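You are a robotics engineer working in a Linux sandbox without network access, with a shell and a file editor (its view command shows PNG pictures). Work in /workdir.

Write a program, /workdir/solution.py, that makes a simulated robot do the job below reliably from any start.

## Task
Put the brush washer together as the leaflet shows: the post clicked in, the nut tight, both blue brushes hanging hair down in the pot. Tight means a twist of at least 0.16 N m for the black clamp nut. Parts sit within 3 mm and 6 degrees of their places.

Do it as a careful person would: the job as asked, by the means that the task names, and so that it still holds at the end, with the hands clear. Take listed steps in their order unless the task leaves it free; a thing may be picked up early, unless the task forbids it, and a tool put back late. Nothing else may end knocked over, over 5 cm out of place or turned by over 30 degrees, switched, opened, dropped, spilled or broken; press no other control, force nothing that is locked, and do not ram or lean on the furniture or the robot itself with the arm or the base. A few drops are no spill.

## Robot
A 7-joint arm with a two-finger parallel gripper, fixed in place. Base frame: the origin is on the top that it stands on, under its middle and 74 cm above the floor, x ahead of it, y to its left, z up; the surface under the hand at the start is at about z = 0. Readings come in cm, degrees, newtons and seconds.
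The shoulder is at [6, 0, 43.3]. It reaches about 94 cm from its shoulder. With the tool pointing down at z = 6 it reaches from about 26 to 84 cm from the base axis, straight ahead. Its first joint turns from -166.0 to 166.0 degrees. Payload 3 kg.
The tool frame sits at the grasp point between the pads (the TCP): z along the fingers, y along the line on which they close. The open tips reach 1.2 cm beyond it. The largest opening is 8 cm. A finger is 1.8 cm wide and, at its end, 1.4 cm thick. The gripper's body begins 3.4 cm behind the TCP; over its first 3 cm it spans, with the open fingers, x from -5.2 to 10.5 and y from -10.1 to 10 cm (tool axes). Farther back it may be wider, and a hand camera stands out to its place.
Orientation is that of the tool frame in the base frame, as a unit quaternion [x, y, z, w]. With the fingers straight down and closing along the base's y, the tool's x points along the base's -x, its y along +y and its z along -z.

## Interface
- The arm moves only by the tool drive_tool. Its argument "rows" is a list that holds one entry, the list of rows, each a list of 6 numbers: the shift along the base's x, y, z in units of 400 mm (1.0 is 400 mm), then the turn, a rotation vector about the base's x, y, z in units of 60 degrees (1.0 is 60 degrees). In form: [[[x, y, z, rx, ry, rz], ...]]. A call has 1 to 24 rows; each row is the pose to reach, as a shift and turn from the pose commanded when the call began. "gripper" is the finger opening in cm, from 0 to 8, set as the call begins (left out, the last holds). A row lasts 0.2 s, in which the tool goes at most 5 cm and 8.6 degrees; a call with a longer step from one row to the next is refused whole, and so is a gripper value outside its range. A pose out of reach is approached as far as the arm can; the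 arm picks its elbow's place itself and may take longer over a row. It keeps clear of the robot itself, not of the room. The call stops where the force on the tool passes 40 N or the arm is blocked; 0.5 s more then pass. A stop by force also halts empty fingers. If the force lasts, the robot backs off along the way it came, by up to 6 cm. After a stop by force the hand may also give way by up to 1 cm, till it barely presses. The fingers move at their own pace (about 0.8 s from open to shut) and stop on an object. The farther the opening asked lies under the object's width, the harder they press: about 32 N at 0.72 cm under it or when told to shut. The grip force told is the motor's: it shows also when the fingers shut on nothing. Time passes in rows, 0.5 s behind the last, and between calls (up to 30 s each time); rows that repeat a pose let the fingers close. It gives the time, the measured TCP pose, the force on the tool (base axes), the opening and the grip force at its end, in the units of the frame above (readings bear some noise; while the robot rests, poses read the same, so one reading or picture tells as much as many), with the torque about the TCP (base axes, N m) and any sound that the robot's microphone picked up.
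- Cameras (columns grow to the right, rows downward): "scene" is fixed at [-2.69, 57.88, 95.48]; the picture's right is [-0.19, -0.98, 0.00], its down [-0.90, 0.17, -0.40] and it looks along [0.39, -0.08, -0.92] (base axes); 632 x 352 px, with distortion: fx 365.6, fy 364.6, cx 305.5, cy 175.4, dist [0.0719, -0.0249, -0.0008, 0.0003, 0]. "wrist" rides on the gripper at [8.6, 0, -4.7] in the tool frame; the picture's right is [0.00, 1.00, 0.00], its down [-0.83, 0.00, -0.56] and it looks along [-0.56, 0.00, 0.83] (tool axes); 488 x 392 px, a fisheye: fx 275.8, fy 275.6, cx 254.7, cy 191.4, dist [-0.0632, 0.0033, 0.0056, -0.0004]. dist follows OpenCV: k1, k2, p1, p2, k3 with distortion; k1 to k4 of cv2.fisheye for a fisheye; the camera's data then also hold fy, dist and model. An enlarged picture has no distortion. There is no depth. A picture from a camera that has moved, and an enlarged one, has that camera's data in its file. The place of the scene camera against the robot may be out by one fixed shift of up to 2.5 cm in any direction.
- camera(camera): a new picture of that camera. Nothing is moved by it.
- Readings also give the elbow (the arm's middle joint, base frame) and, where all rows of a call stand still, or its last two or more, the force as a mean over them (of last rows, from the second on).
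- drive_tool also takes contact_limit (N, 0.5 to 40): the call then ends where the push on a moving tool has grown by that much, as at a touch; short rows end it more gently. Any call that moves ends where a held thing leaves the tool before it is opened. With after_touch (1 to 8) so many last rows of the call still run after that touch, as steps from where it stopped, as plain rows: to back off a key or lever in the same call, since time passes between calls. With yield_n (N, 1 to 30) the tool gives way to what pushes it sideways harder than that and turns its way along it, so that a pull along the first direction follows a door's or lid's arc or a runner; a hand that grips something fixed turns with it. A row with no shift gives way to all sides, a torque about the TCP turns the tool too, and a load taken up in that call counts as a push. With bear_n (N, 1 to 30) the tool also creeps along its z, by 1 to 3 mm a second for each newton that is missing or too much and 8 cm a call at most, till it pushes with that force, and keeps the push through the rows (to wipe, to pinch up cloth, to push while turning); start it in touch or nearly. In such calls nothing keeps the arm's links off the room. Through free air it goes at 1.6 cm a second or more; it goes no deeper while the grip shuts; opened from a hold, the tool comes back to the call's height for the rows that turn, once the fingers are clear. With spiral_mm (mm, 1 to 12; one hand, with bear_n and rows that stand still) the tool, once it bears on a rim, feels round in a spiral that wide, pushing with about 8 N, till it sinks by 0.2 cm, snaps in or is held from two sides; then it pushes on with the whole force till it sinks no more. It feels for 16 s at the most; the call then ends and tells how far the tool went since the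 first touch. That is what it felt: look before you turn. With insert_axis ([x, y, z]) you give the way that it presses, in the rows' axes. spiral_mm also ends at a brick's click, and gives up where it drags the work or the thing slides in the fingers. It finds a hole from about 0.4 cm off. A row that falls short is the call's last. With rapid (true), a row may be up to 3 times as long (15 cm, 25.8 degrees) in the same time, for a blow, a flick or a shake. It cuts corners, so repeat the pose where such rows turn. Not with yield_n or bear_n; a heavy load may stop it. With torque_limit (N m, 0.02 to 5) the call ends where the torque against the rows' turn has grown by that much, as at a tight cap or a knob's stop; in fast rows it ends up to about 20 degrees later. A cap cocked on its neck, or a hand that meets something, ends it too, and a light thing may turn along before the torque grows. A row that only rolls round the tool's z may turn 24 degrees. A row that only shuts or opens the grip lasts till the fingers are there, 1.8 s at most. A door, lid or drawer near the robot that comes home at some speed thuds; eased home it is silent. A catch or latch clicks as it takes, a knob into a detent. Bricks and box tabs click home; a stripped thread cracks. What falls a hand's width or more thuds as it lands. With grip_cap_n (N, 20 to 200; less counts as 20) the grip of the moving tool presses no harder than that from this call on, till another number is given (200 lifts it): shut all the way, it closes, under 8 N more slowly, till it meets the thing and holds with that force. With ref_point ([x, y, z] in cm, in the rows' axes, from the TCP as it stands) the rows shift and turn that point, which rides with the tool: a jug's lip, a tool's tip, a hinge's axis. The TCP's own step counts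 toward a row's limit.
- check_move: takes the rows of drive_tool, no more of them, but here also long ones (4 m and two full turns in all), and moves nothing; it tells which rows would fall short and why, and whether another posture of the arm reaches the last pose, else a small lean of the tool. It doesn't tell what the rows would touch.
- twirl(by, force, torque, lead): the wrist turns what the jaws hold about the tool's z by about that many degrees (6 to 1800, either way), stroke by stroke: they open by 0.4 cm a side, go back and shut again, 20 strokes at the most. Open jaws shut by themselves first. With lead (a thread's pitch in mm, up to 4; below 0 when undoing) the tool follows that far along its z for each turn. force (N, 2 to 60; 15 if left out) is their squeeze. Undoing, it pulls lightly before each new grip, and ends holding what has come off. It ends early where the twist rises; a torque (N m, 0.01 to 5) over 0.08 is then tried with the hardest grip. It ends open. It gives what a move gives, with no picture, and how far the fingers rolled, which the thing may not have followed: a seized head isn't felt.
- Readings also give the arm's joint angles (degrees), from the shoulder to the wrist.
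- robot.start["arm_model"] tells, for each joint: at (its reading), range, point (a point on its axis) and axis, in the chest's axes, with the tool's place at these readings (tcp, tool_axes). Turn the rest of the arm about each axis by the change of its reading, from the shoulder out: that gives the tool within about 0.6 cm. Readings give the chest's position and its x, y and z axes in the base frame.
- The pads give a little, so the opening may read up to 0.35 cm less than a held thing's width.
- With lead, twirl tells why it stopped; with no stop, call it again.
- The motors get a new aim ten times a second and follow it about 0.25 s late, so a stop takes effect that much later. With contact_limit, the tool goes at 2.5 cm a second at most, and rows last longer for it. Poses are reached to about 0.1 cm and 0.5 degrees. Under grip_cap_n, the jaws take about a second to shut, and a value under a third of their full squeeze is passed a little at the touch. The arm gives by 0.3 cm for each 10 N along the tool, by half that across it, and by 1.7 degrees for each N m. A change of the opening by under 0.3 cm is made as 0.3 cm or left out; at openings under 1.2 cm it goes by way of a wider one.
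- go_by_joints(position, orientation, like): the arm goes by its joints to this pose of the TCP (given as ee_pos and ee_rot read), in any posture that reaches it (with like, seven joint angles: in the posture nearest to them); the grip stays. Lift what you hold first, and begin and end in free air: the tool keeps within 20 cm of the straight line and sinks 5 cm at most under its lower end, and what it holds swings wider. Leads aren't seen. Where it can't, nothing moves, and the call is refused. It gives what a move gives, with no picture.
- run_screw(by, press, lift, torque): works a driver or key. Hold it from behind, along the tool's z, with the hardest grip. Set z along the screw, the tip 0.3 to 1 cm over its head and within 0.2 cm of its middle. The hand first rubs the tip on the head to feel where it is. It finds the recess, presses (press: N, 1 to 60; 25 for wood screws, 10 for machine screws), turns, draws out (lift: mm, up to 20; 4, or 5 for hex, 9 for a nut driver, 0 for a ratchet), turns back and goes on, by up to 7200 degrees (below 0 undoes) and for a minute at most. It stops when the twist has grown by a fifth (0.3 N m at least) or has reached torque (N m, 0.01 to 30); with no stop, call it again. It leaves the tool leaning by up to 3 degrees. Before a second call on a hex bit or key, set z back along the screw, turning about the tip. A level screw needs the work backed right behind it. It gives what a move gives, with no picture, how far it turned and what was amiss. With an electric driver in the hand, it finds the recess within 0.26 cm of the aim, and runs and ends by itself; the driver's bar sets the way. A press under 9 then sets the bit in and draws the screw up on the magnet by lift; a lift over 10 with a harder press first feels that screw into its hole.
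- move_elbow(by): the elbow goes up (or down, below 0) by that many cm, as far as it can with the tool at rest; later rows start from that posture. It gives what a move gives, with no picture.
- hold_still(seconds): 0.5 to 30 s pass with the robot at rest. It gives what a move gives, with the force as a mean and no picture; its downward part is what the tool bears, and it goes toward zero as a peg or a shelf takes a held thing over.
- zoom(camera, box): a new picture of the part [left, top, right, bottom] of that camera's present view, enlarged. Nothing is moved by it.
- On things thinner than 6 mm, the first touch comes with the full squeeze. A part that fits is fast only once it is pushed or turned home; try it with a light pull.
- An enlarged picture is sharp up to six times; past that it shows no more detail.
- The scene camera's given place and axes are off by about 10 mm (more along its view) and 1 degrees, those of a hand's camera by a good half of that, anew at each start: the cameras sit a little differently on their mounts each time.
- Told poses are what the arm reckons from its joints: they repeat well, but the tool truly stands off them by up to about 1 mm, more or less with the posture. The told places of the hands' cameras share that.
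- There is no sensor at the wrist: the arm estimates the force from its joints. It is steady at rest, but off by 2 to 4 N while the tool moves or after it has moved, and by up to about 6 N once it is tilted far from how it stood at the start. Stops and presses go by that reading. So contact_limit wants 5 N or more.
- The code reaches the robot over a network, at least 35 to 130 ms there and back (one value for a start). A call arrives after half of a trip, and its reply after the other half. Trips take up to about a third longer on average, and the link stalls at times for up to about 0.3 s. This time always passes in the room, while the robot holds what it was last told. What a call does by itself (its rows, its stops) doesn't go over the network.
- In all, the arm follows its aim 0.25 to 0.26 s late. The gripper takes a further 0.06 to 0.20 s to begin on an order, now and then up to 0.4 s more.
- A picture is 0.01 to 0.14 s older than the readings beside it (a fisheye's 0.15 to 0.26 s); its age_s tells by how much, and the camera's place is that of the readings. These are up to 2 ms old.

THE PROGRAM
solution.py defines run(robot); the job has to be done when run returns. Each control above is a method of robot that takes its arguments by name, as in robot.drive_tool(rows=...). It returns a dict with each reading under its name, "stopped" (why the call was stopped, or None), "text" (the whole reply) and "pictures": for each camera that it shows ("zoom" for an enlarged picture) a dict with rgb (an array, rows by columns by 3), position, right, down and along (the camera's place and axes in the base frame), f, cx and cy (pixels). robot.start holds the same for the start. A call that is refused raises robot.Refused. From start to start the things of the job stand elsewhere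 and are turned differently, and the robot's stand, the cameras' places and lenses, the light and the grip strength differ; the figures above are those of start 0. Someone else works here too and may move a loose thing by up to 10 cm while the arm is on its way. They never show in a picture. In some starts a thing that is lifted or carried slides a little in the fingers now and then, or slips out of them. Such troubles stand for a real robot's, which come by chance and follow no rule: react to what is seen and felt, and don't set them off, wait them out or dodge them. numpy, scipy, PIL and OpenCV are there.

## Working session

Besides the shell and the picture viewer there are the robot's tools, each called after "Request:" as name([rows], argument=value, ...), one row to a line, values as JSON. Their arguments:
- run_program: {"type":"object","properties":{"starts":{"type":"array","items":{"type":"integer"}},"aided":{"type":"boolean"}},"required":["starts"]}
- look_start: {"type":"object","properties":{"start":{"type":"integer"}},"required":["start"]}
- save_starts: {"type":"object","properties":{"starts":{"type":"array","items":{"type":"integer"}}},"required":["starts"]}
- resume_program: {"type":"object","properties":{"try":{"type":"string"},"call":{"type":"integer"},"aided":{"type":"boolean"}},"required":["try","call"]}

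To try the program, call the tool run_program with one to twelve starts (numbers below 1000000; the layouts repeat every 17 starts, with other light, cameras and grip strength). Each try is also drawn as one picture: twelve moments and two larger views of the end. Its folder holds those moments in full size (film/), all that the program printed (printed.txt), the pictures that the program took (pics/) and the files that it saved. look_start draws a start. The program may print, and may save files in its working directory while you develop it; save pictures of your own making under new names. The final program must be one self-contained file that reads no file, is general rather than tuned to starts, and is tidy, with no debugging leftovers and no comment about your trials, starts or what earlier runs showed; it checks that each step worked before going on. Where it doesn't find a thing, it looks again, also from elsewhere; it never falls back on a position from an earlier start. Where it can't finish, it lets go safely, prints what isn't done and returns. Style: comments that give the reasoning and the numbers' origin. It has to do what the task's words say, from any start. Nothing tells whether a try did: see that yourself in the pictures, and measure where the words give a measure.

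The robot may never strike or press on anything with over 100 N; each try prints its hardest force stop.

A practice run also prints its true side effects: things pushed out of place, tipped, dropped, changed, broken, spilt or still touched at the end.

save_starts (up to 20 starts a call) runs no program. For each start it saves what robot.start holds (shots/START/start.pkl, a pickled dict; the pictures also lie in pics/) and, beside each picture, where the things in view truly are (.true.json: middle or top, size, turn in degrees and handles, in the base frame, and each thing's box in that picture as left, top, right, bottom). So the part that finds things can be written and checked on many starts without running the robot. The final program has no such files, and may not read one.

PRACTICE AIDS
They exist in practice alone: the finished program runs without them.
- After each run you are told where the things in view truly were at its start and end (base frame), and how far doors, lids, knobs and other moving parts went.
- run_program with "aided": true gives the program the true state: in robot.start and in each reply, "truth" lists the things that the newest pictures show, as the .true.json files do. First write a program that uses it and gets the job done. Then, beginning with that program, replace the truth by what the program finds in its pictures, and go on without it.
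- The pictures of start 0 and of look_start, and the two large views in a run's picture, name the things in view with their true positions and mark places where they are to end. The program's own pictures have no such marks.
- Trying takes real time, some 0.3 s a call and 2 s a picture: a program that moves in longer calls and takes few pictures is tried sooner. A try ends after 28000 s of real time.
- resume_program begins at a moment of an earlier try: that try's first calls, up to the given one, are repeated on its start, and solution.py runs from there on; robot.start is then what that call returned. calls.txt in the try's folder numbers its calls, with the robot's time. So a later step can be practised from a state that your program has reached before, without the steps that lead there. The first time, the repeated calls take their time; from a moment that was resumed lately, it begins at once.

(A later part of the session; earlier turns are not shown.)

```bash
cd /workdir; ls; wc -l src/*.py; cat mk.sh; cat src/00_head.py src/10_parts.py
```

```text
calls.py
dev_base.py
dev_collect.py
dev_kin.py
dev_log.py
dev_run_drop.py
dev_run_job.py
dev_run_survey.py
dev_util.py
dev_v.py
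ev.py
exp.py
exp_base.py
m1.py
m2.py
m3.py
meas.py
mk.sh
mont.py
moved.py
pics
runs
says.py
score.py
shots
show.py
solution.py
src
src_v1
src_v2
src_v3
src_v4
src_v5
src_v6
start0
sub.py
tmp
vm.py
vv.py
  104 src/00_head.py
  226 src/10_parts.py
  177 src/20_plan.py
  107 src/30_arm.py
  188 src/40_see.py
  170 src/45_find.py
   89 src/50_eye.py
  268 src/60_survey.py
  530 src/70_job.py
 1859 total
cd /workdir; cat src/*.py dev_log.py ${1:-dev_run_job.py} > solution.py; python -m pyflakes solution.py 2>/dev/null | head; python -c "import ast;ast.parse(open('/workdir/solution.py').read())"
"""Puts the brush washer together in the leaflet's order: pot, sieve, post, hanger, nut, brushes.

The hand camera first surveys the table and is calibrated on the foot.  Each part is then measured
just before it is gripped, and again in the fingers above its place, by fitting its known edges to
the pictures.  It is set in under force limits and looked at once more before the next step begins.

Lengths are in cm, forces in N, angles in degrees (joint vectors in radians).  A pose is a 4x4
matrix in the base frame.
"""
import copy
import heapq
import itertools
from collections import Counter
from contextlib import suppress
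from functools import cached_property
from typing import NamedTuple

import cv2
import numpy as np
from scipy import ndimage
from scipy.optimize import least_squares
from scipy.spatial.transform import Rotation


class Setback(Exception):
    """A step did not go as planned; it may be tried again after a fresh look."""


class NoWay(Setback):
    """No clear path leads to a pose."""


# ---------------------------------------------------------------- poses

UP = np.array([0.0, 0.0, 1.0])
ITSELF = np.eye(4)
ANY_SPIN = tuple(range(0, 360, 30))


def shift(x=0.0, y=0.0, z=0.0):
    pose = np.eye(4)
    pose[:3, 3] = x, y, z
    return pose


def turn(x=0.0, y=0.0, z=0.0):
    """The pose that turns by this rotation vector."""
    pose = np.eye(4)
    pose[:3, :3] = cv2.Rodrigues(np.radians([x, y, z], dtype=float))[0]
    return pose


def inverse(pose):
    return np.linalg.inv(pose)


def carry(pose, points):
    """Points given in the frame of the pose, in the frame that the pose is given in."""
    return np.asarray(points, float) @ pose[:3, :3].T + pose[:3, 3]


def unit(vectors):
    return vectors / np.maximum(np.linalg.norm(vectors, axis=-1, keepdims=True), 1e-12)


def evenly(items, most):
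    return items[np.linspace(0, len(items), min(most, len(items)), endpoint=False).astype(int)]


def heading(pose):
    return np.degrees(np.arctan2(pose[1, 0], pose[0, 0]))


def tilt(pose):
    return np.degrees(np.arccos(np.clip(pose[2, 2], -1, 1)))


def gap(a, b):
    return np.linalg.norm(a[:3, 3] - b[:3, 3])


def raised(pose, height):
    return shift(z=height) @ pose


def backed(tool, distance):
    """The tool pose drawn back along its fingers."""
    return tool @ shift(z=-distance)


def rotation_vectors(matrices):
    """Rotation vectors (radians) of a stack of rotation matrices."""
    m = matrices
    axis = np.stack([m[..., 2, 1] - m[..., 1, 2], m[..., 0, 2] - m[..., 2, 0],
                     m[..., 1, 0] - m[..., 0, 1]], -1)
    angle = np.arctan2(np.linalg.norm(axis, axis=-1), np.trace(m, axis1=-2, axis2=-1) - 1)
    return unit(axis) * angle[..., None]


def fingers_down(yaw=0.0, lean=0.0):
    """Tool turned so that its camera side heads to yaw; a positive lean lifts the camera side."""
    return turn(z=yaw) @ turn(x=180) @ turn(y=lean)


# ---------------------------------------------------------------- shapes

def beyond(a, b):
    """Signed distance from a corner, given the signed distances from its two square faces."""
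    return np.hypot(np.maximum(a, 0), np.maximum(b, 0)) + np.minimum(np.maximum(a, b), 0)


def along_lines(lines, spacing):
    """Points spread along straight lines, and the lines' direction at each."""
    points, ways = [], []
    for a, b in np.array(lines, float):
        count = int(np.clip(np.linalg.norm(b - a) / spacing, 1, 40))
        points.append(a + (b - a) * ((np.arange(count)[:, None] + 1) / (count + 1)))
        ways.append(np.tile(unit(b - a), (count, 1)))
    return np.concatenate(points), np.concatenate(ways)


class Prism:
    """An upright convex solid between two heights.  One of no height is a hole's rim on a face."""

    def __init__(self, outline, bottom, top, colour=None):
        self.corners, self.bottom, self.top, self.colour = np.array(outline, float), bottom, top, colour
        normals = unit((np.roll(self.corners, -1, 0) - self.corners)[:, ::-1] * (1, -1))
        self.normals = np.r_[np.c_[normals, np.zeros(len(normals))], [UP, -UP]]
        self.offsets = np.r_[(normals * self.corners).sum(1), top, -bottom]

    def beside(self, points):
        return (points @ self.normals[:-2].T - self.offsets[:-2]).max(-1)

    def distance(self, points):
        return beyond(self.beside(points), np.maximum(self.bottom - points[..., 2], points[..., 2] - self.top))

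    def edges(self, eye, spacing):
        rims = [np.c_[self.corners, np.full(len(self.corners), z)] for z in sorted({self.bottom, self.top})]
        lines = [line for rim in rims for line in zip(rim, np.roll(rim, -1, 0))]
        return along_lines(lines + (list(zip(*rims)) if len(rims) > 1 else []), spacing)

    def hides(self, points, eye):
        """Whether the line from each point to the eye passes through it, not just along its skin."""
        slope = (eye - points) @ self.normals.T + 1e-9
        crossing = (self.offsets - 0.02 - points @ self.normals.T) / slope
        return np.where(slope < 0, crossing, 0).max(1).clip(0) < np.where(slope > 0, crossing, 1).min(1).clip(max=1)


def box(half_x, half_y, bottom, top, colour=None, x=0.0, y=0.0):
    return Prism([(x + a * half_x, y + b * half_y) for a, b in ((-1, -1), (1, -1), (1, 1), (-1, 1))],
                 bottom, top, colour)


class Rod(Prism):
    """A round upright solid.  One that runs on smoothly to a given radius at its top shows no rims."""

    def __init__(self, radius, bottom, top, colour=None, x=0.0, y=0.0, to=None):
        self.centre, self.radii = np.array([x, y, 0.0]), (radius, to or radius)
        self.smooth = to is not None
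        super().__init__(self.ring(np.arange(16) * np.pi / 8, min(self.radii), 0)[:, :2], bottom, top, colour)

    def ring(self, angles, radius, z):
        return self.centre + np.c_[radius * np.cos(angles), radius * np.sin(angles), np.full(len(angles), z)]

    def beside(self, points):
        return np.hypot(points[..., 0] - self.centre[0], points[..., 1] - self.centre[1]) - max(self.radii)

    def edges(self, eye, spacing):
        found, ends = [np.zeros((2, 0, 3))], list(zip(self.radii, (self.bottom, self.top)))
        for radius, z in () if self.smooth else dict.fromkeys(ends):
            angles = np.linspace(0, 2 * np.pi, int(np.clip(2 * np.pi * radius / spacing, 4, 90)), endpoint=False)
            found.append((self.ring(angles, radius, z), np.c_[-np.sin(angles), np.cos(angles), 0 * angles]))
        x, y, z = eye - self.centre
        if self.top > self.bottom:
            # Its sides show where a line from the eye just touches it, as wide as it is at the eye's height.
            wide = self.radii[0] + (self.radii[1] - self.radii[0]) * (z - self.bottom) / (self.top - self.bottom)
            if abs(wide) < np.hypot(x, y):
                angles = np.arctan2(y, x) + np.arccos(wide / np.hypot(x, y)) * np.array([-1, 1])
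                found.append(along_lines(list(zip(*(self.ring(angles, *end) for end in ends))), spacing))
        return tuple(np.concatenate(each) for each in zip(*found))


def rim(radius, z, colour=None, x=0.0, y=0.0):
    return Rod(radius, z, z, colour, x, y)


class Lines:
    """Straight edges that bound no solid."""
    bottom = top = 0

    def __init__(self, *lines):
        self.lines = lines

    def edges(self, eye, spacing):
        return along_lines(self.lines, spacing)


class Cup(Rod):
    """A rod that is open at its top, so that what is in it shows through its mouth."""

    def hides(self, points, eye):
        mouth = points + (eye - points) * ((self.top - points[:, 2:]) / (eye[2] - points[:, 2:] + 1e-9))
        return super().hides(points, eye) & (np.maximum(self.beside(points), self.beside(mouth)) > 0)


# ---------------------------------------------------------------- the parts
# Sizes were measured in close-up pictures.  The parts' own frames have z up as assembled, and:
#   foot    origin under its middle, x towards the round recess
#   pot, sieve, nut    origin under their middle
#   post    origin at the shoulder that sits on the foot
#   hanger  origin under its square hole, x towards the brush holes
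#   brush   origin at the collar's face that rests on the hanger
#   page    origin at the middle of its lower edge, y up the page

FOOT_TOP, SOCKET_X, RECESS_X, RECESS_FLOOR = 1.8, -5.49, 2.5, 1.0
POT_FLOOR = 0.4
POST_SHOULDER, POST_TOP, POST_BOTTOM, BLOCK_TOP = 10.0, 12.0, -1.4, 2.0
HANGER_TOP, HOLES = 1.0, ((8.0, -2.0), (8.0, 2.0))
NUT_TOP, PITCH = 1.3, 0.1
BRUSH_ON_REST, REST_FLOOR = 1.6, 0.4

SOLIDS = {
    "foot": [box(7.8, 5.2, 0, FOOT_TOP, "green"), rim(4.3, FOOT_TOP, x=RECESS_X),
             box(0.71, 0.71, FOOT_TOP, FOOT_TOP, x=SOCKET_X)],
    "pot": [Cup(4.2, 0.04, 6.04, "grey"), rim(4.09, 6.04), rim(4.09, POT_FLOOR)],
    "sieve": [Rod(3.05, 0.1, 1.0), Rod(3.6, 1.0, 1.35), rim(3.48, 1.4), Rod(0.3, 1.4, 5.37, to=0.3), rim(0.47, 5.37),
              Rod(0.47, 5.37, 5.57, to=0.7), Rod(0.7, 5.57, 7.05, to=0.7), rim(0.64, 7.13, "black")],
    "post": [box(0.6, 0.6, POST_BOTTOM, 0), box(0.8, 0.8, 0, POST_SHOULDER, "grey"),
             box(0.5, 0.5, POST_SHOULDER, 10.7), Rod(0.3, 10.9, POST_TOP)],
    "block": [box(3, 3, 0, BLOCK_TOP, "wood")],
    "hanger": [Prism([(-1.3, -1.3), (6.5, -3.2), (9.4, -3.2), (9.4, 3.2), (6.5, 3.2), (-1.3, 1.3)],
                     0, HANGER_TOP, "red"), box(0.53, 0.53, HANGER_TOP, HANGER_TOP),
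               *(rim(0.48, HANGER_TOP, x=x, y=y) for x, y in HOLES)],
    "nut": [Rod(0.7, 0, 0.45), rim(1.38, 0.45), Rod(1.38, 0.45, NUT_TOP, to=1.33), rim(1.33, NUT_TOP, "black"),
            rim(0.32, NUT_TOP)],
    "brush": [Rod(0.375, -3.8, 0, "blue"), rim(0.685, 0), Rod(0.685, 0, 2.3, "black", to=0.685),
              Rod(0.685, 2.3, 3.0, to=0.42), rim(0.42, 3.0), Rod(0.375, 3.0, 4.9, "blue", to=0.375),
              Rod(0.375, 4.9, 8.37, "blue", to=0.205), rim(0.205, 8.37), Rod(0.315, -6.0, -3.8, to=0.375),
              rim(0.315, -6.0), Rod(0.36, -6.75, -6.0, "brown", to=0.315), Rod(0.03, -8.45, -6.75, "brown", to=0.36)],
    "rest": [box(3.9, 4.3, 0, REST_FLOOR), box(3.9, 0.5, 0, 1.3, y=-3.8), box(3.9, 0.5, 0, 1.3, y=3.8)],
    # The clear edges of a finger's black pad, in the tool's axes from the middle of its face.
    "pad": [Lines([(0.87, 0.2, 0.86), (0.87, 0.93, 0.86)], [(0.87, 0.93, 0.86), (0.87, 0.94, -0.7)],
                  [(0.67, 0.785, -0.7), (-0.74, 0.785, -0.7)], [(-0.74, 0.1, -0.7), (-0.74, 0.73, -0.7)])],
    # The plate that the robot is bolted to, above the table; the arm's base and trunk; the camera's pole.
    "robot": [box(18, 17.6, 6.5, 10.2, x=-3, y=4.3), box(11.5, 9.5, 0, 24, x=1.5), Rod(7.5, 24, 45, x=6),
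              Rod(3.2, 10, 120, x=-16.1, y=17.2)],
    "wall": [box(300, 10, 0, 200, y=10)],
    "skirting": [box(70, 0.1, 0, 0)],
    # Until the parts are found, anything as tall as the post in its block may stand anywhere.
    "unknown": [box(200, 200, 0, BLOCK_TOP + POST_TOP)],
    # The leaflet's page with its largest drawings, and the folded card that bears it.
    "page": [Prism([(6.6, 3.2), (12.2, 2.2), (12.2, 6.4), (6.6, 5.4)], 0, 0, "red"),
             box(5.1, 3.4, 0, 0, x=10.1, y=4.3), box(21, 14.85, 0, 0, y=14.85), box(20.3, 4.4, 0, 0, y=13.7),
             Prism([(-18.9, 21.4), (-12.2, 19.9), (-10.3, 22.3), (-16.8, 24.0)], 0, 0, "green"),
             box(1.2, 0.4, 0, 0, "red", -15.0, 15.6), box(1.3, 0.4, 0, 0, "red", -10.8, 6.0),
             box(0.8, 0.5, 0, 0, "green", 5.9, 1.6), box(0.8, 0.5, 0, 0, "green", 5.9, 7.0)],
    "leaflet": [Prism([(0, 0), (19.3, 0), (13.4, 26.5)], -21, 21)],
}
PAGE_SLOPE = turn(x=63.2)
LEAFLET_OF_PAGE = inverse(PAGE_SLOPE) @ turn(z=90) @ turn(x=90)

# Where the parts belong, in the foot's frame.
SEAT = {"pot": shift(RECESS_X, 0, RECESS_FLOOR),
        "sieve": shift(RECESS_X, 0, RECESS_FLOOR + POT_FLOOR),
        "post": shift(SOCKET_X, 0, FOOT_TOP),
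        "hanger": shift(SOCKET_X, 0, FOOT_TOP + POST_SHOULDER),
        "nut": shift(SOCKET_X, 0, FOOT_TOP + POST_SHOULDER + HANGER_TOP)}


ROUND = ("pot", "sieve", "nut")
SUPPORTS = ("foot", "block", "pot")      # a fallen part may come to lie on these
ON_REST = shift(z=BRUSH_ON_REST) @ turn(x=90)
# The tilts at which each part can lie on the table, the handiest first.
TILTS = {"pot": (0, 90), "sieve": (0, 117), "post": (90,), "hanger": (0,), "nut": (0, 90, 180), "brush": (90,)}


def kind(name):
    """'brush 1' and 'brush 2' are both of the kind 'brush'."""
    return name.split()[0]


def bodies(name):
    """The solids of a thing, without the rims drawn on them."""
    return [solid for solid in SOLIDS[kind(name)] if solid.top > solid.bottom]


def rests(name):
    """The poses in which a part can lie on a table at height zero."""
    points = np.concatenate([Prism.edges(solid, UP, 0.1)[0] for solid in bodies(name)])
    return [raised(turn(x=angle), -carry(turn(x=angle), points)[:, 2].min(initial=0)) for angle in TILTS[kind(name)]]


def load_of(held):
    """Balls (x, y, z, radius) along the edges of a held part, to keep it clear of things."""
    points = [carry(hold, Prism.edges(solid, UP, 1.0)[0]) for name, hold in held.items() for solid in bodies(name)]
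    points = evenly(np.concatenate([np.zeros((0, 3)), *points]), 70)
    return np.c_[points, np.full(len(points), 0.1)]


def middle_of(name, pose):
    return load_of({name: pose})[:, :3].mean(0)


def apart(name, a, b):
    """How far a part's middle in one pose is from that in another."""
    return np.linalg.norm(middle_of(name, a) - middle_of(name, b))


class World(dict):
    """The last seen pose of each thing, by name."""

    def __init__(self):
        super().__init__(robot=ITSELF)
        self.table = 0.0

    def but(self, *names):
        """The things that may hide the named ones."""
        return {name: pose for name, pose in self.items() if name not in (*names, "unknown", "wall", "rest")}

    def distance(self, points, skip=()):
        """How far each point is from the nearest thing; negative inside one."""
        nearest = np.full(points.shape[:-1], 99.0) if "table" in skip else points[..., 2] - self.table
        for name, pose in self.items():
            if name not in skip:
                local = carry(inverse(pose), points)
                for solid in bodies(name):
                    nearest = np.minimum(nearest, solid.distance(local))
        return nearest
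```

```bash
cd /workdir; cat src/20_plan.py src/30_arm.py
```

```text
# ---------------------------------------------------------------- the arm's shape, postures and paths

FINGER_REACH, FINGER_HALF = 1.2, 0.9     # the tips beyond the TCP, and half a finger's width
WIDE_OPEN = 8.0

# The hand as balls in the tool frame: body, the block on its back, camera and stalk, flange, wrist.
HAND_BALLS = np.array(
    [(x, y, -4.4, 1.0) for x in (-2, 0, 2) for y in np.linspace(-9.1, 9.1, 11)]
    + [(0, y, z, 3.1) for y in (-7.2, -3.6, 0, 3.6, 7.2) for z in (-6.8, -11.0)]
    + [(-4.2, y, z, 1.0) for y in (-1.2, 1.2) for z in (-4.6, -7.2)]
    + [(9.0, 0, -5.3, 2.1), (6.3, 0, -6.8, 1.2), (4.0, 0, -7.8, 1.2)]
    + [(0, 0, -13.7, 5.0), (0, 0, -19.5, 5.5), (0, 0, -23.5, 5.5)])
HAND_MARGIN, ARM_MARGIN = 0.5, 1.5       # least room; the elbow's place is less certain than the hand's
CEILING = 62.0                           # higher up, near the first joint's axis, the arm swings round as it likes


def finger_balls(opening):
    half = opening / 2
    one = [(x, half + y, z, 0.45) for x in (-0.5, 0.5) for y in (0.45, 0.95) for z in (0.75, -0.3)]
    one = np.array(one + [(0, half + 1.4, -1.5, 0.9), (0, half + 1.9, -2.8, 0.9)])
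    return np.r_[one, one * (1, -1, 1, 1)]


class Planner:
    """Kinematics from the arm's model, and the choice of postures and paths that keep clear."""

    def __init__(self, start, world):
        model, axes = start["arm_model"], np.array(start["chest axes"])
        self.world = world
        self.zero = np.radians(model["at"])
        self.low, self.high = np.radians(model["range"]).T
        self.points = np.array(model["point"]) @ axes + start["chest position"]
        self.axes = unit(np.array(model["axis"]) @ axes)
        self.cross = np.cross(np.eye(3), self.axes[:, None])
        self.tool = shift(*(np.array(model["tcp"]) @ axes + start["chest position"]))
        self.tool[:3, :3] = Rotation.from_matrix((np.array(model["tool_axes"]) @ axes).T).as_matrix()
        self.shoulder = self.points[1]
        self.random = np.random.default_rng(0)

    def forward(self, joints):
        """Tool poses, and each joint's point and axis, for a stack of postures."""
        count = len(joints)
        pose = np.tile(np.eye(4), (count, 1, 1))
        points, axes = np.zeros((2, count, 7, 3))
        for j, (point, axis, cross) in enumerate(zip(self.points, self.axes, self.cross)):
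            points[:, j] = pose[:, :3, :3] @ point + pose[:, :3, 3]
            axes[:, j] = pose[:, :3, :3] @ axis
            angle = (joints[:, j] - self.zero[j])[:, None, None]
            pose[:, :3, :3] = pose[:, :3, :3] @ (np.eye(3) + np.sin(angle) * cross
                                                 + (1 - np.cos(angle)) * (cross @ cross))
            pose[:, :3, 3] = points[:, j] - pose[:, :3, :3] @ point
        return pose @ self.tool, points, axes

    def solve(self, poses, joints, rounds=45, relax=1.0):
        """Damped least-squares postures for the poses, and whether each is reached.

        With relax, the spare freedom draws the joints off their ends and the elbow upright."""
        arm = 30.0                       # cm that count as much as one radian
        middle, half = (self.low + self.high) / 2, (self.high - self.low) / 2
        for count in range(rounds + 1):
            now, points, axes = self.forward(joints)
            error = np.c_[(poses[:, :3, 3] - now[:, :3, 3]) / arm,
                          rotation_vectors(poses[:, :3, :3] @ now[:, :3, :3].swapaxes(1, 2))]
            if count == rounds:
                return joints, np.linalg.norm(error, axis=1) * arm < 0.1
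            columns = np.concatenate([np.cross(axes, now[:, None, :3, 3] - points) / arm, axes], 2)
            jacobian = columns.swapaxes(1, 2)
            drift = -0.3 * ((joints - middle) / half) ** 9
            drift[:, 2] -= 0.05 * joints[:, 2]
            drift *= relax * (count < rounds - 8)
            wanted = error[..., None] - jacobian @ drift[..., None]
            step = drift + (columns @ np.linalg.solve(jacobian @ columns + 1e-3 * np.eye(6), wanted))[..., 0]
            step /= np.maximum(np.abs(step).max(1, keepdims=True) / 0.4, 1)
            joints = np.clip(joints + step, self.low + 0.04, self.high - 0.04)

    def room(self, poses, balls, skip=()):
        """The least distance between the things and balls that ride on each of the poses."""
        centres = balls[:, :3] @ poses[:, :3, :3].swapaxes(1, 2) + poses[:, None, :3, 3]
        return (self.world.distance(centres, skip) - balls[:, 3]).min(1)

    def arm_room(self, points, axes):
        """The same for elbow, forearm and wrist, whose strut lies to one side of the sixth joint."""
        elbow, wrist, along, side = points[:, 3], points[:, 4], axes[:, 4], axes[:, 5]
        centres = np.stack([elbow, wrist - 30 * along, wrist - 22 * along, wrist - 14 * along + 7 * side,
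                            wrist - 7 * along + 8 * side, wrist + 7 * side, wrist], 1)
        return (self.world.distance(centres) - (8, 6.5, 6, 4.5, 4.5, 5.5, 6)).min(1)

    def strain(self, joints):
        """A cost for postures near a joint's end, near the stretched arm or with the elbow swung out."""
        spare = np.degrees(np.minimum(joints - self.low, self.high - joints))
        stretch = np.maximum(60 - np.degrees(joints[:, 3]), 0)       # the arm is straight at 27
        return ((np.maximum(15 - spare, 0) / 7) ** 2).sum(1) + (stretch / 11) ** 2 \
            + 0.4 * np.abs(joints[:, 2]) + 0.2 * np.abs(joints[:, 4])

    def rate(self, moves, joints, opening, skip=(), load=np.zeros((0, 4))):
        """Costs (inf where it can't be done) and first postures of moves, each a run of tool poses.

        The fingers, and a load, may touch the things named in skip."""
        moves = np.array(moves)
        count, steps = moves.shape[:2]
        flat = moves.reshape(-1, 4, 4)
        room = self.room(flat, HAND_BALLS) - HAND_MARGIN
        fingers = self.room(flat, np.r_[finger_balls(opening), load], skip)
        room = np.minimum(room, np.where(fingers > 0, 1.5 + fingers, -1)).reshape(count, steps).min(1)
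        costs, postures = np.full(count, np.inf), np.zeros((count, 7))
        free = np.flatnonzero(room > 0)
        if not len(free):
            return costs, postures

        # Seeds: the wrist straight or rolled to either side, the last joint at either side of its middle.
        seeds = np.array([(0, 0.3, 0, 2.1, roll, 0.6 + 0.3 * abs(roll), last)
                          for roll in (0, 1.3, -1.3) for last in (-2.4, -0.8, 0.8)])
        index = np.repeat(free, len(seeds))
        trial = np.tile(seeds, (len(free), 1))
        wrist = moves[index, -1, :3, 3] - 20 * moves[index, -1, :3, 2] - self.shoulder
        trial[:, 0] = np.arctan2(wrist[:, 1], wrist[:, 0])
        trial, reached = self.solve(moves[index, steps // 2], trial)
        index, trial = index[reached], trial[reached]
        if not len(index):
            return costs, postures
        first, reached = self.solve(moves[index, 0], trial, 15, 0)
        trial, strain, least = first, 0, room[index]
        for step in range(steps):
            trial, there = self.solve(moves[index, step], trial, 10, 0)
            reached &= there
            strain = np.maximum(strain, self.strain(trial))
            least = np.minimum(least, self.arm_room(*self.forward(trial)[1:]) - ARM_MARGIN)
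        cost = strain + 0.5 * np.maximum(3 - least, 0) ** 2 + 0.15 * np.abs(first - joints).sum(1)
        for i in np.flatnonzero(reached & (least > 0)):
            if cost[i] < costs[index[i]]:
                costs[index[i]], postures[index[i]] = cost[i], first[i]
        return costs, postures

    def path(self, start, goal, balls):
        """Postures from start to goal between which the joints can run evenly without touching."""
        def room(joints):
            poses, points, axes = self.forward(joints)
            return np.minimum(self.room(poses, balls), self.arm_room(points, axes) - 1), poses

        ends = np.array([start, goal])
        end_room, end_poses = room(ends)

        def clear(a, b, margin):
            # The margin wanted on the way narrows to what there is at the two ends.
            joints = np.linspace(a, b, int(np.abs(a - b).max() / 0.03) + 3)
            found, poses = room(joints)
            away = np.linalg.norm(poses[:, None, :3, 3] - end_poses[:, :3, 3], axis=2)
            return (found >= np.minimum(margin, (end_room - 0.2 * np.abs(end_room) - 0.1 + 0.15 * away).min(1))).all()

        # Stations on the way: both ends lifted, and postures with the hand high and drawn in.
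        lifts = np.array([raised(pose, height) for pose in end_poses for height in (6, 13, 22)])
        lifted, reached = self.solve(lifts, np.repeat(ends, 3, 0), 20, 0)
        mix = self.random.random((45, 1))
        loose = start * mix + goal * (1 - mix) + self.random.normal(0, 0.25, (45, 7))
        loose[:, 1] -= self.random.uniform(0.1, 0.8, 45)
        own = np.repeat(ends, 4, 0)
        own[:, 1] -= np.tile((0.1, 0.2, 0.35, 0.55), 2)
        stations = np.clip(np.r_[lifted[reached], own, loose], self.low + 0.1, self.high - 0.1)
        spare, poses = room(stations)
        nodes = np.r_[ends, stations[(spare > 3) & (poses[:, 2, 3] < CEILING)]]
        lengths = np.linalg.norm((nodes[:, None] - nodes) * (1.5, 1.5, 1, 1, 0.6, 0.6, 0.3), axis=2)
        for margin in (4.0, 2.0):
            queue, done = [(0.0, 0.0, [0])], set()
            while queue:
                _, length, route = heapq.heappop(queue)
                here = route[-1]
                if here in done or (len(route) > 1 and not clear(nodes[route[-2]], nodes[here], margin)):
                    continue
                if here == 1:
                    return nodes[route]
                done.add(here)
                for other in set(range(len(nodes))) - done:
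                    further = length + lengths[here, other] + 0.1
                    heapq.heappush(queue, (further + lengths[other, 1], further, route + [other]))
        raise NoWay("there is no clear way for the arm")


# ---------------------------------------------------------------- moving

class Arm:
    """Moves the robot and keeps track of its last readings and of the pose last commanded."""

    def __init__(self, robot, planner):
        self.robot, self.planner = robot, planner
        self.opening = WIDE_OPEN
        self.held = {}                   # the held part's pose in the tool frame, by its name
        self.heard = ""
        self.note(robot.start)
        self.aim = self.pose

    def note(self, reply):
        self.reply = reply
        self.pose = shift(*reply["ee_pos"])
        self.pose[:3, :3] = Rotation.from_quat(reply["ee_rot"]).as_matrix()
        self.joints = np.radians(reply["joint angles"])
        self.width = reply["width"]
        self.force = np.array(reply.get("mean force", reply["wrist_force"]))
        self.heard += " " + str(reply.get("heard", ""))
        # The thinnest grip, on the pot's wall, still reads 0.3 cm.
        if self.held and (self.width < 0.15 or "left the tool" in str(reply["stopped"])):
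            self.aim = self.pose
            raise Setback(f"the {self.held.popitem()[0]} slipped out of the fingers")
        return reply

    def holding(self, tool):
        """Where the held part is, by its name, if the tool is at that pose."""
        return {name: tool @ hold for name, hold in self.held.items()}

    @property
    def carried(self):
        return self.holding(self.pose)

    @property
    def load(self):
        return load_of(self.held)

    def rows_to(self, goal, fractions):
        move = (goal[:3, 3] - self.aim[:3, 3]) / 40
        spin = np.degrees(rotation_vectors(goal[:3, :3] @ self.aim[:3, :3].T)) / 60
        return [[(np.r_[move, spin] * fraction).tolist() for fraction in fractions]]

    def line(self, goal, step=3.0, rest=0, **options):
        """Goes straight to the pose, step cm a row, and rests there; False if it was stopped."""
        while True:
            angle = np.degrees(np.linalg.norm(rotation_vectors(goal[:3, :3] @ self.aim[:3, :3].T)))
            count = max(int(np.ceil(max(gap(goal, self.aim) / step, angle / 6))), 1)
            now = min(count, 24 - rest)
            fractions = [(i + 1) / count for i in range(now)] + [1.0] * (rest if now == count else 0)
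            rows = self.rows_to(goal, fractions)
            if self.note(self.robot.drive_tool(rows=rows, **options))["stopped"]:
                self.aim = self.pose
                return False
            if now == count:
                self.aim = goal
                return True
            last = np.array(rows[0][-1])
            position = self.aim[:3, 3] + 40 * last[:3]
            self.aim = turn(*(60 * last[3:])) @ self.aim
            self.aim[:3, 3] = position

    def wobble(self, goal, radius):
        """Goes to the pose in three level circles round the straight way, as one feels for a tight fit."""
        steps = np.arange(1, 25)
        rows = np.array(self.rows_to(goal, steps / 24))
        rows[0, :-1, :2] += radius / 40 * np.c_[np.cos(steps * np.pi / 4), np.sin(steps * np.pi / 4)][:-1]
        stopped = self.note(self.robot.drive_tool(rows=rows.tolist(), contact_limit=15))["stopped"]
        self.aim = self.pose if stopped else goal

    def grip(self, opening):
        self.opening = opening
        self.note(self.robot.drive_tool(rows=[[[0.0] * 6]], gripper=opening))

    def travel(self, goal, posture):
        """Goes to the pose, in that posture, by a path that keeps clear of everything known."""
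        route = self.planner.path(self.joints, posture, np.r_[HAND_BALLS, finger_balls(self.width), self.load])
        # Short legs keep the robot's own joint motion near the one that was checked.
        legs = np.concatenate([np.linspace(a, b, int(np.abs((b - a) * (1, 1, 1, 1, 1, 1, 0.5)).max() / 0.8) + 2)[1:]
                               for a, b in zip(route, route[1:])])
        poses = self.planner.forward(legs)[0]
        poses[-1] = goal
        for pose, joints in zip(poses, legs):
            try:
                reply = self.robot.go_by_joints(
                    position=pose[:3, 3].tolist(), like=np.degrees(joints).tolist(),
                    orientation=Rotation.from_matrix(pose[:3, :3]).as_quat().tolist())
            except self.robot.Refused as refusal:
                raise NoWay(f"the arm refused its way ({refusal})")
            self.note(reply)
            self.aim = self.pose if reply["stopped"] else pose
            if reply["stopped"] or gap(self.pose, pose) > 1:
                raise Setback(f"the arm was stopped on its way ({reply['stopped']})")

    def go(self, stations, drawbacks=0.0):
        """Travels to the best of the poses; tells which, or None if none can be reached."""
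        if not len(stations):
            return None
        costs, postures = self.planner.rate([[pose] for pose in stations], self.joints, self.width, load=self.load)
        for choice in np.argsort(costs + drawbacks)[:min(np.isfinite(costs).sum(), 4)]:
            with suppress(NoWay):
                self.travel(stations[choice], postures[choice])
                return choice
        return None
```

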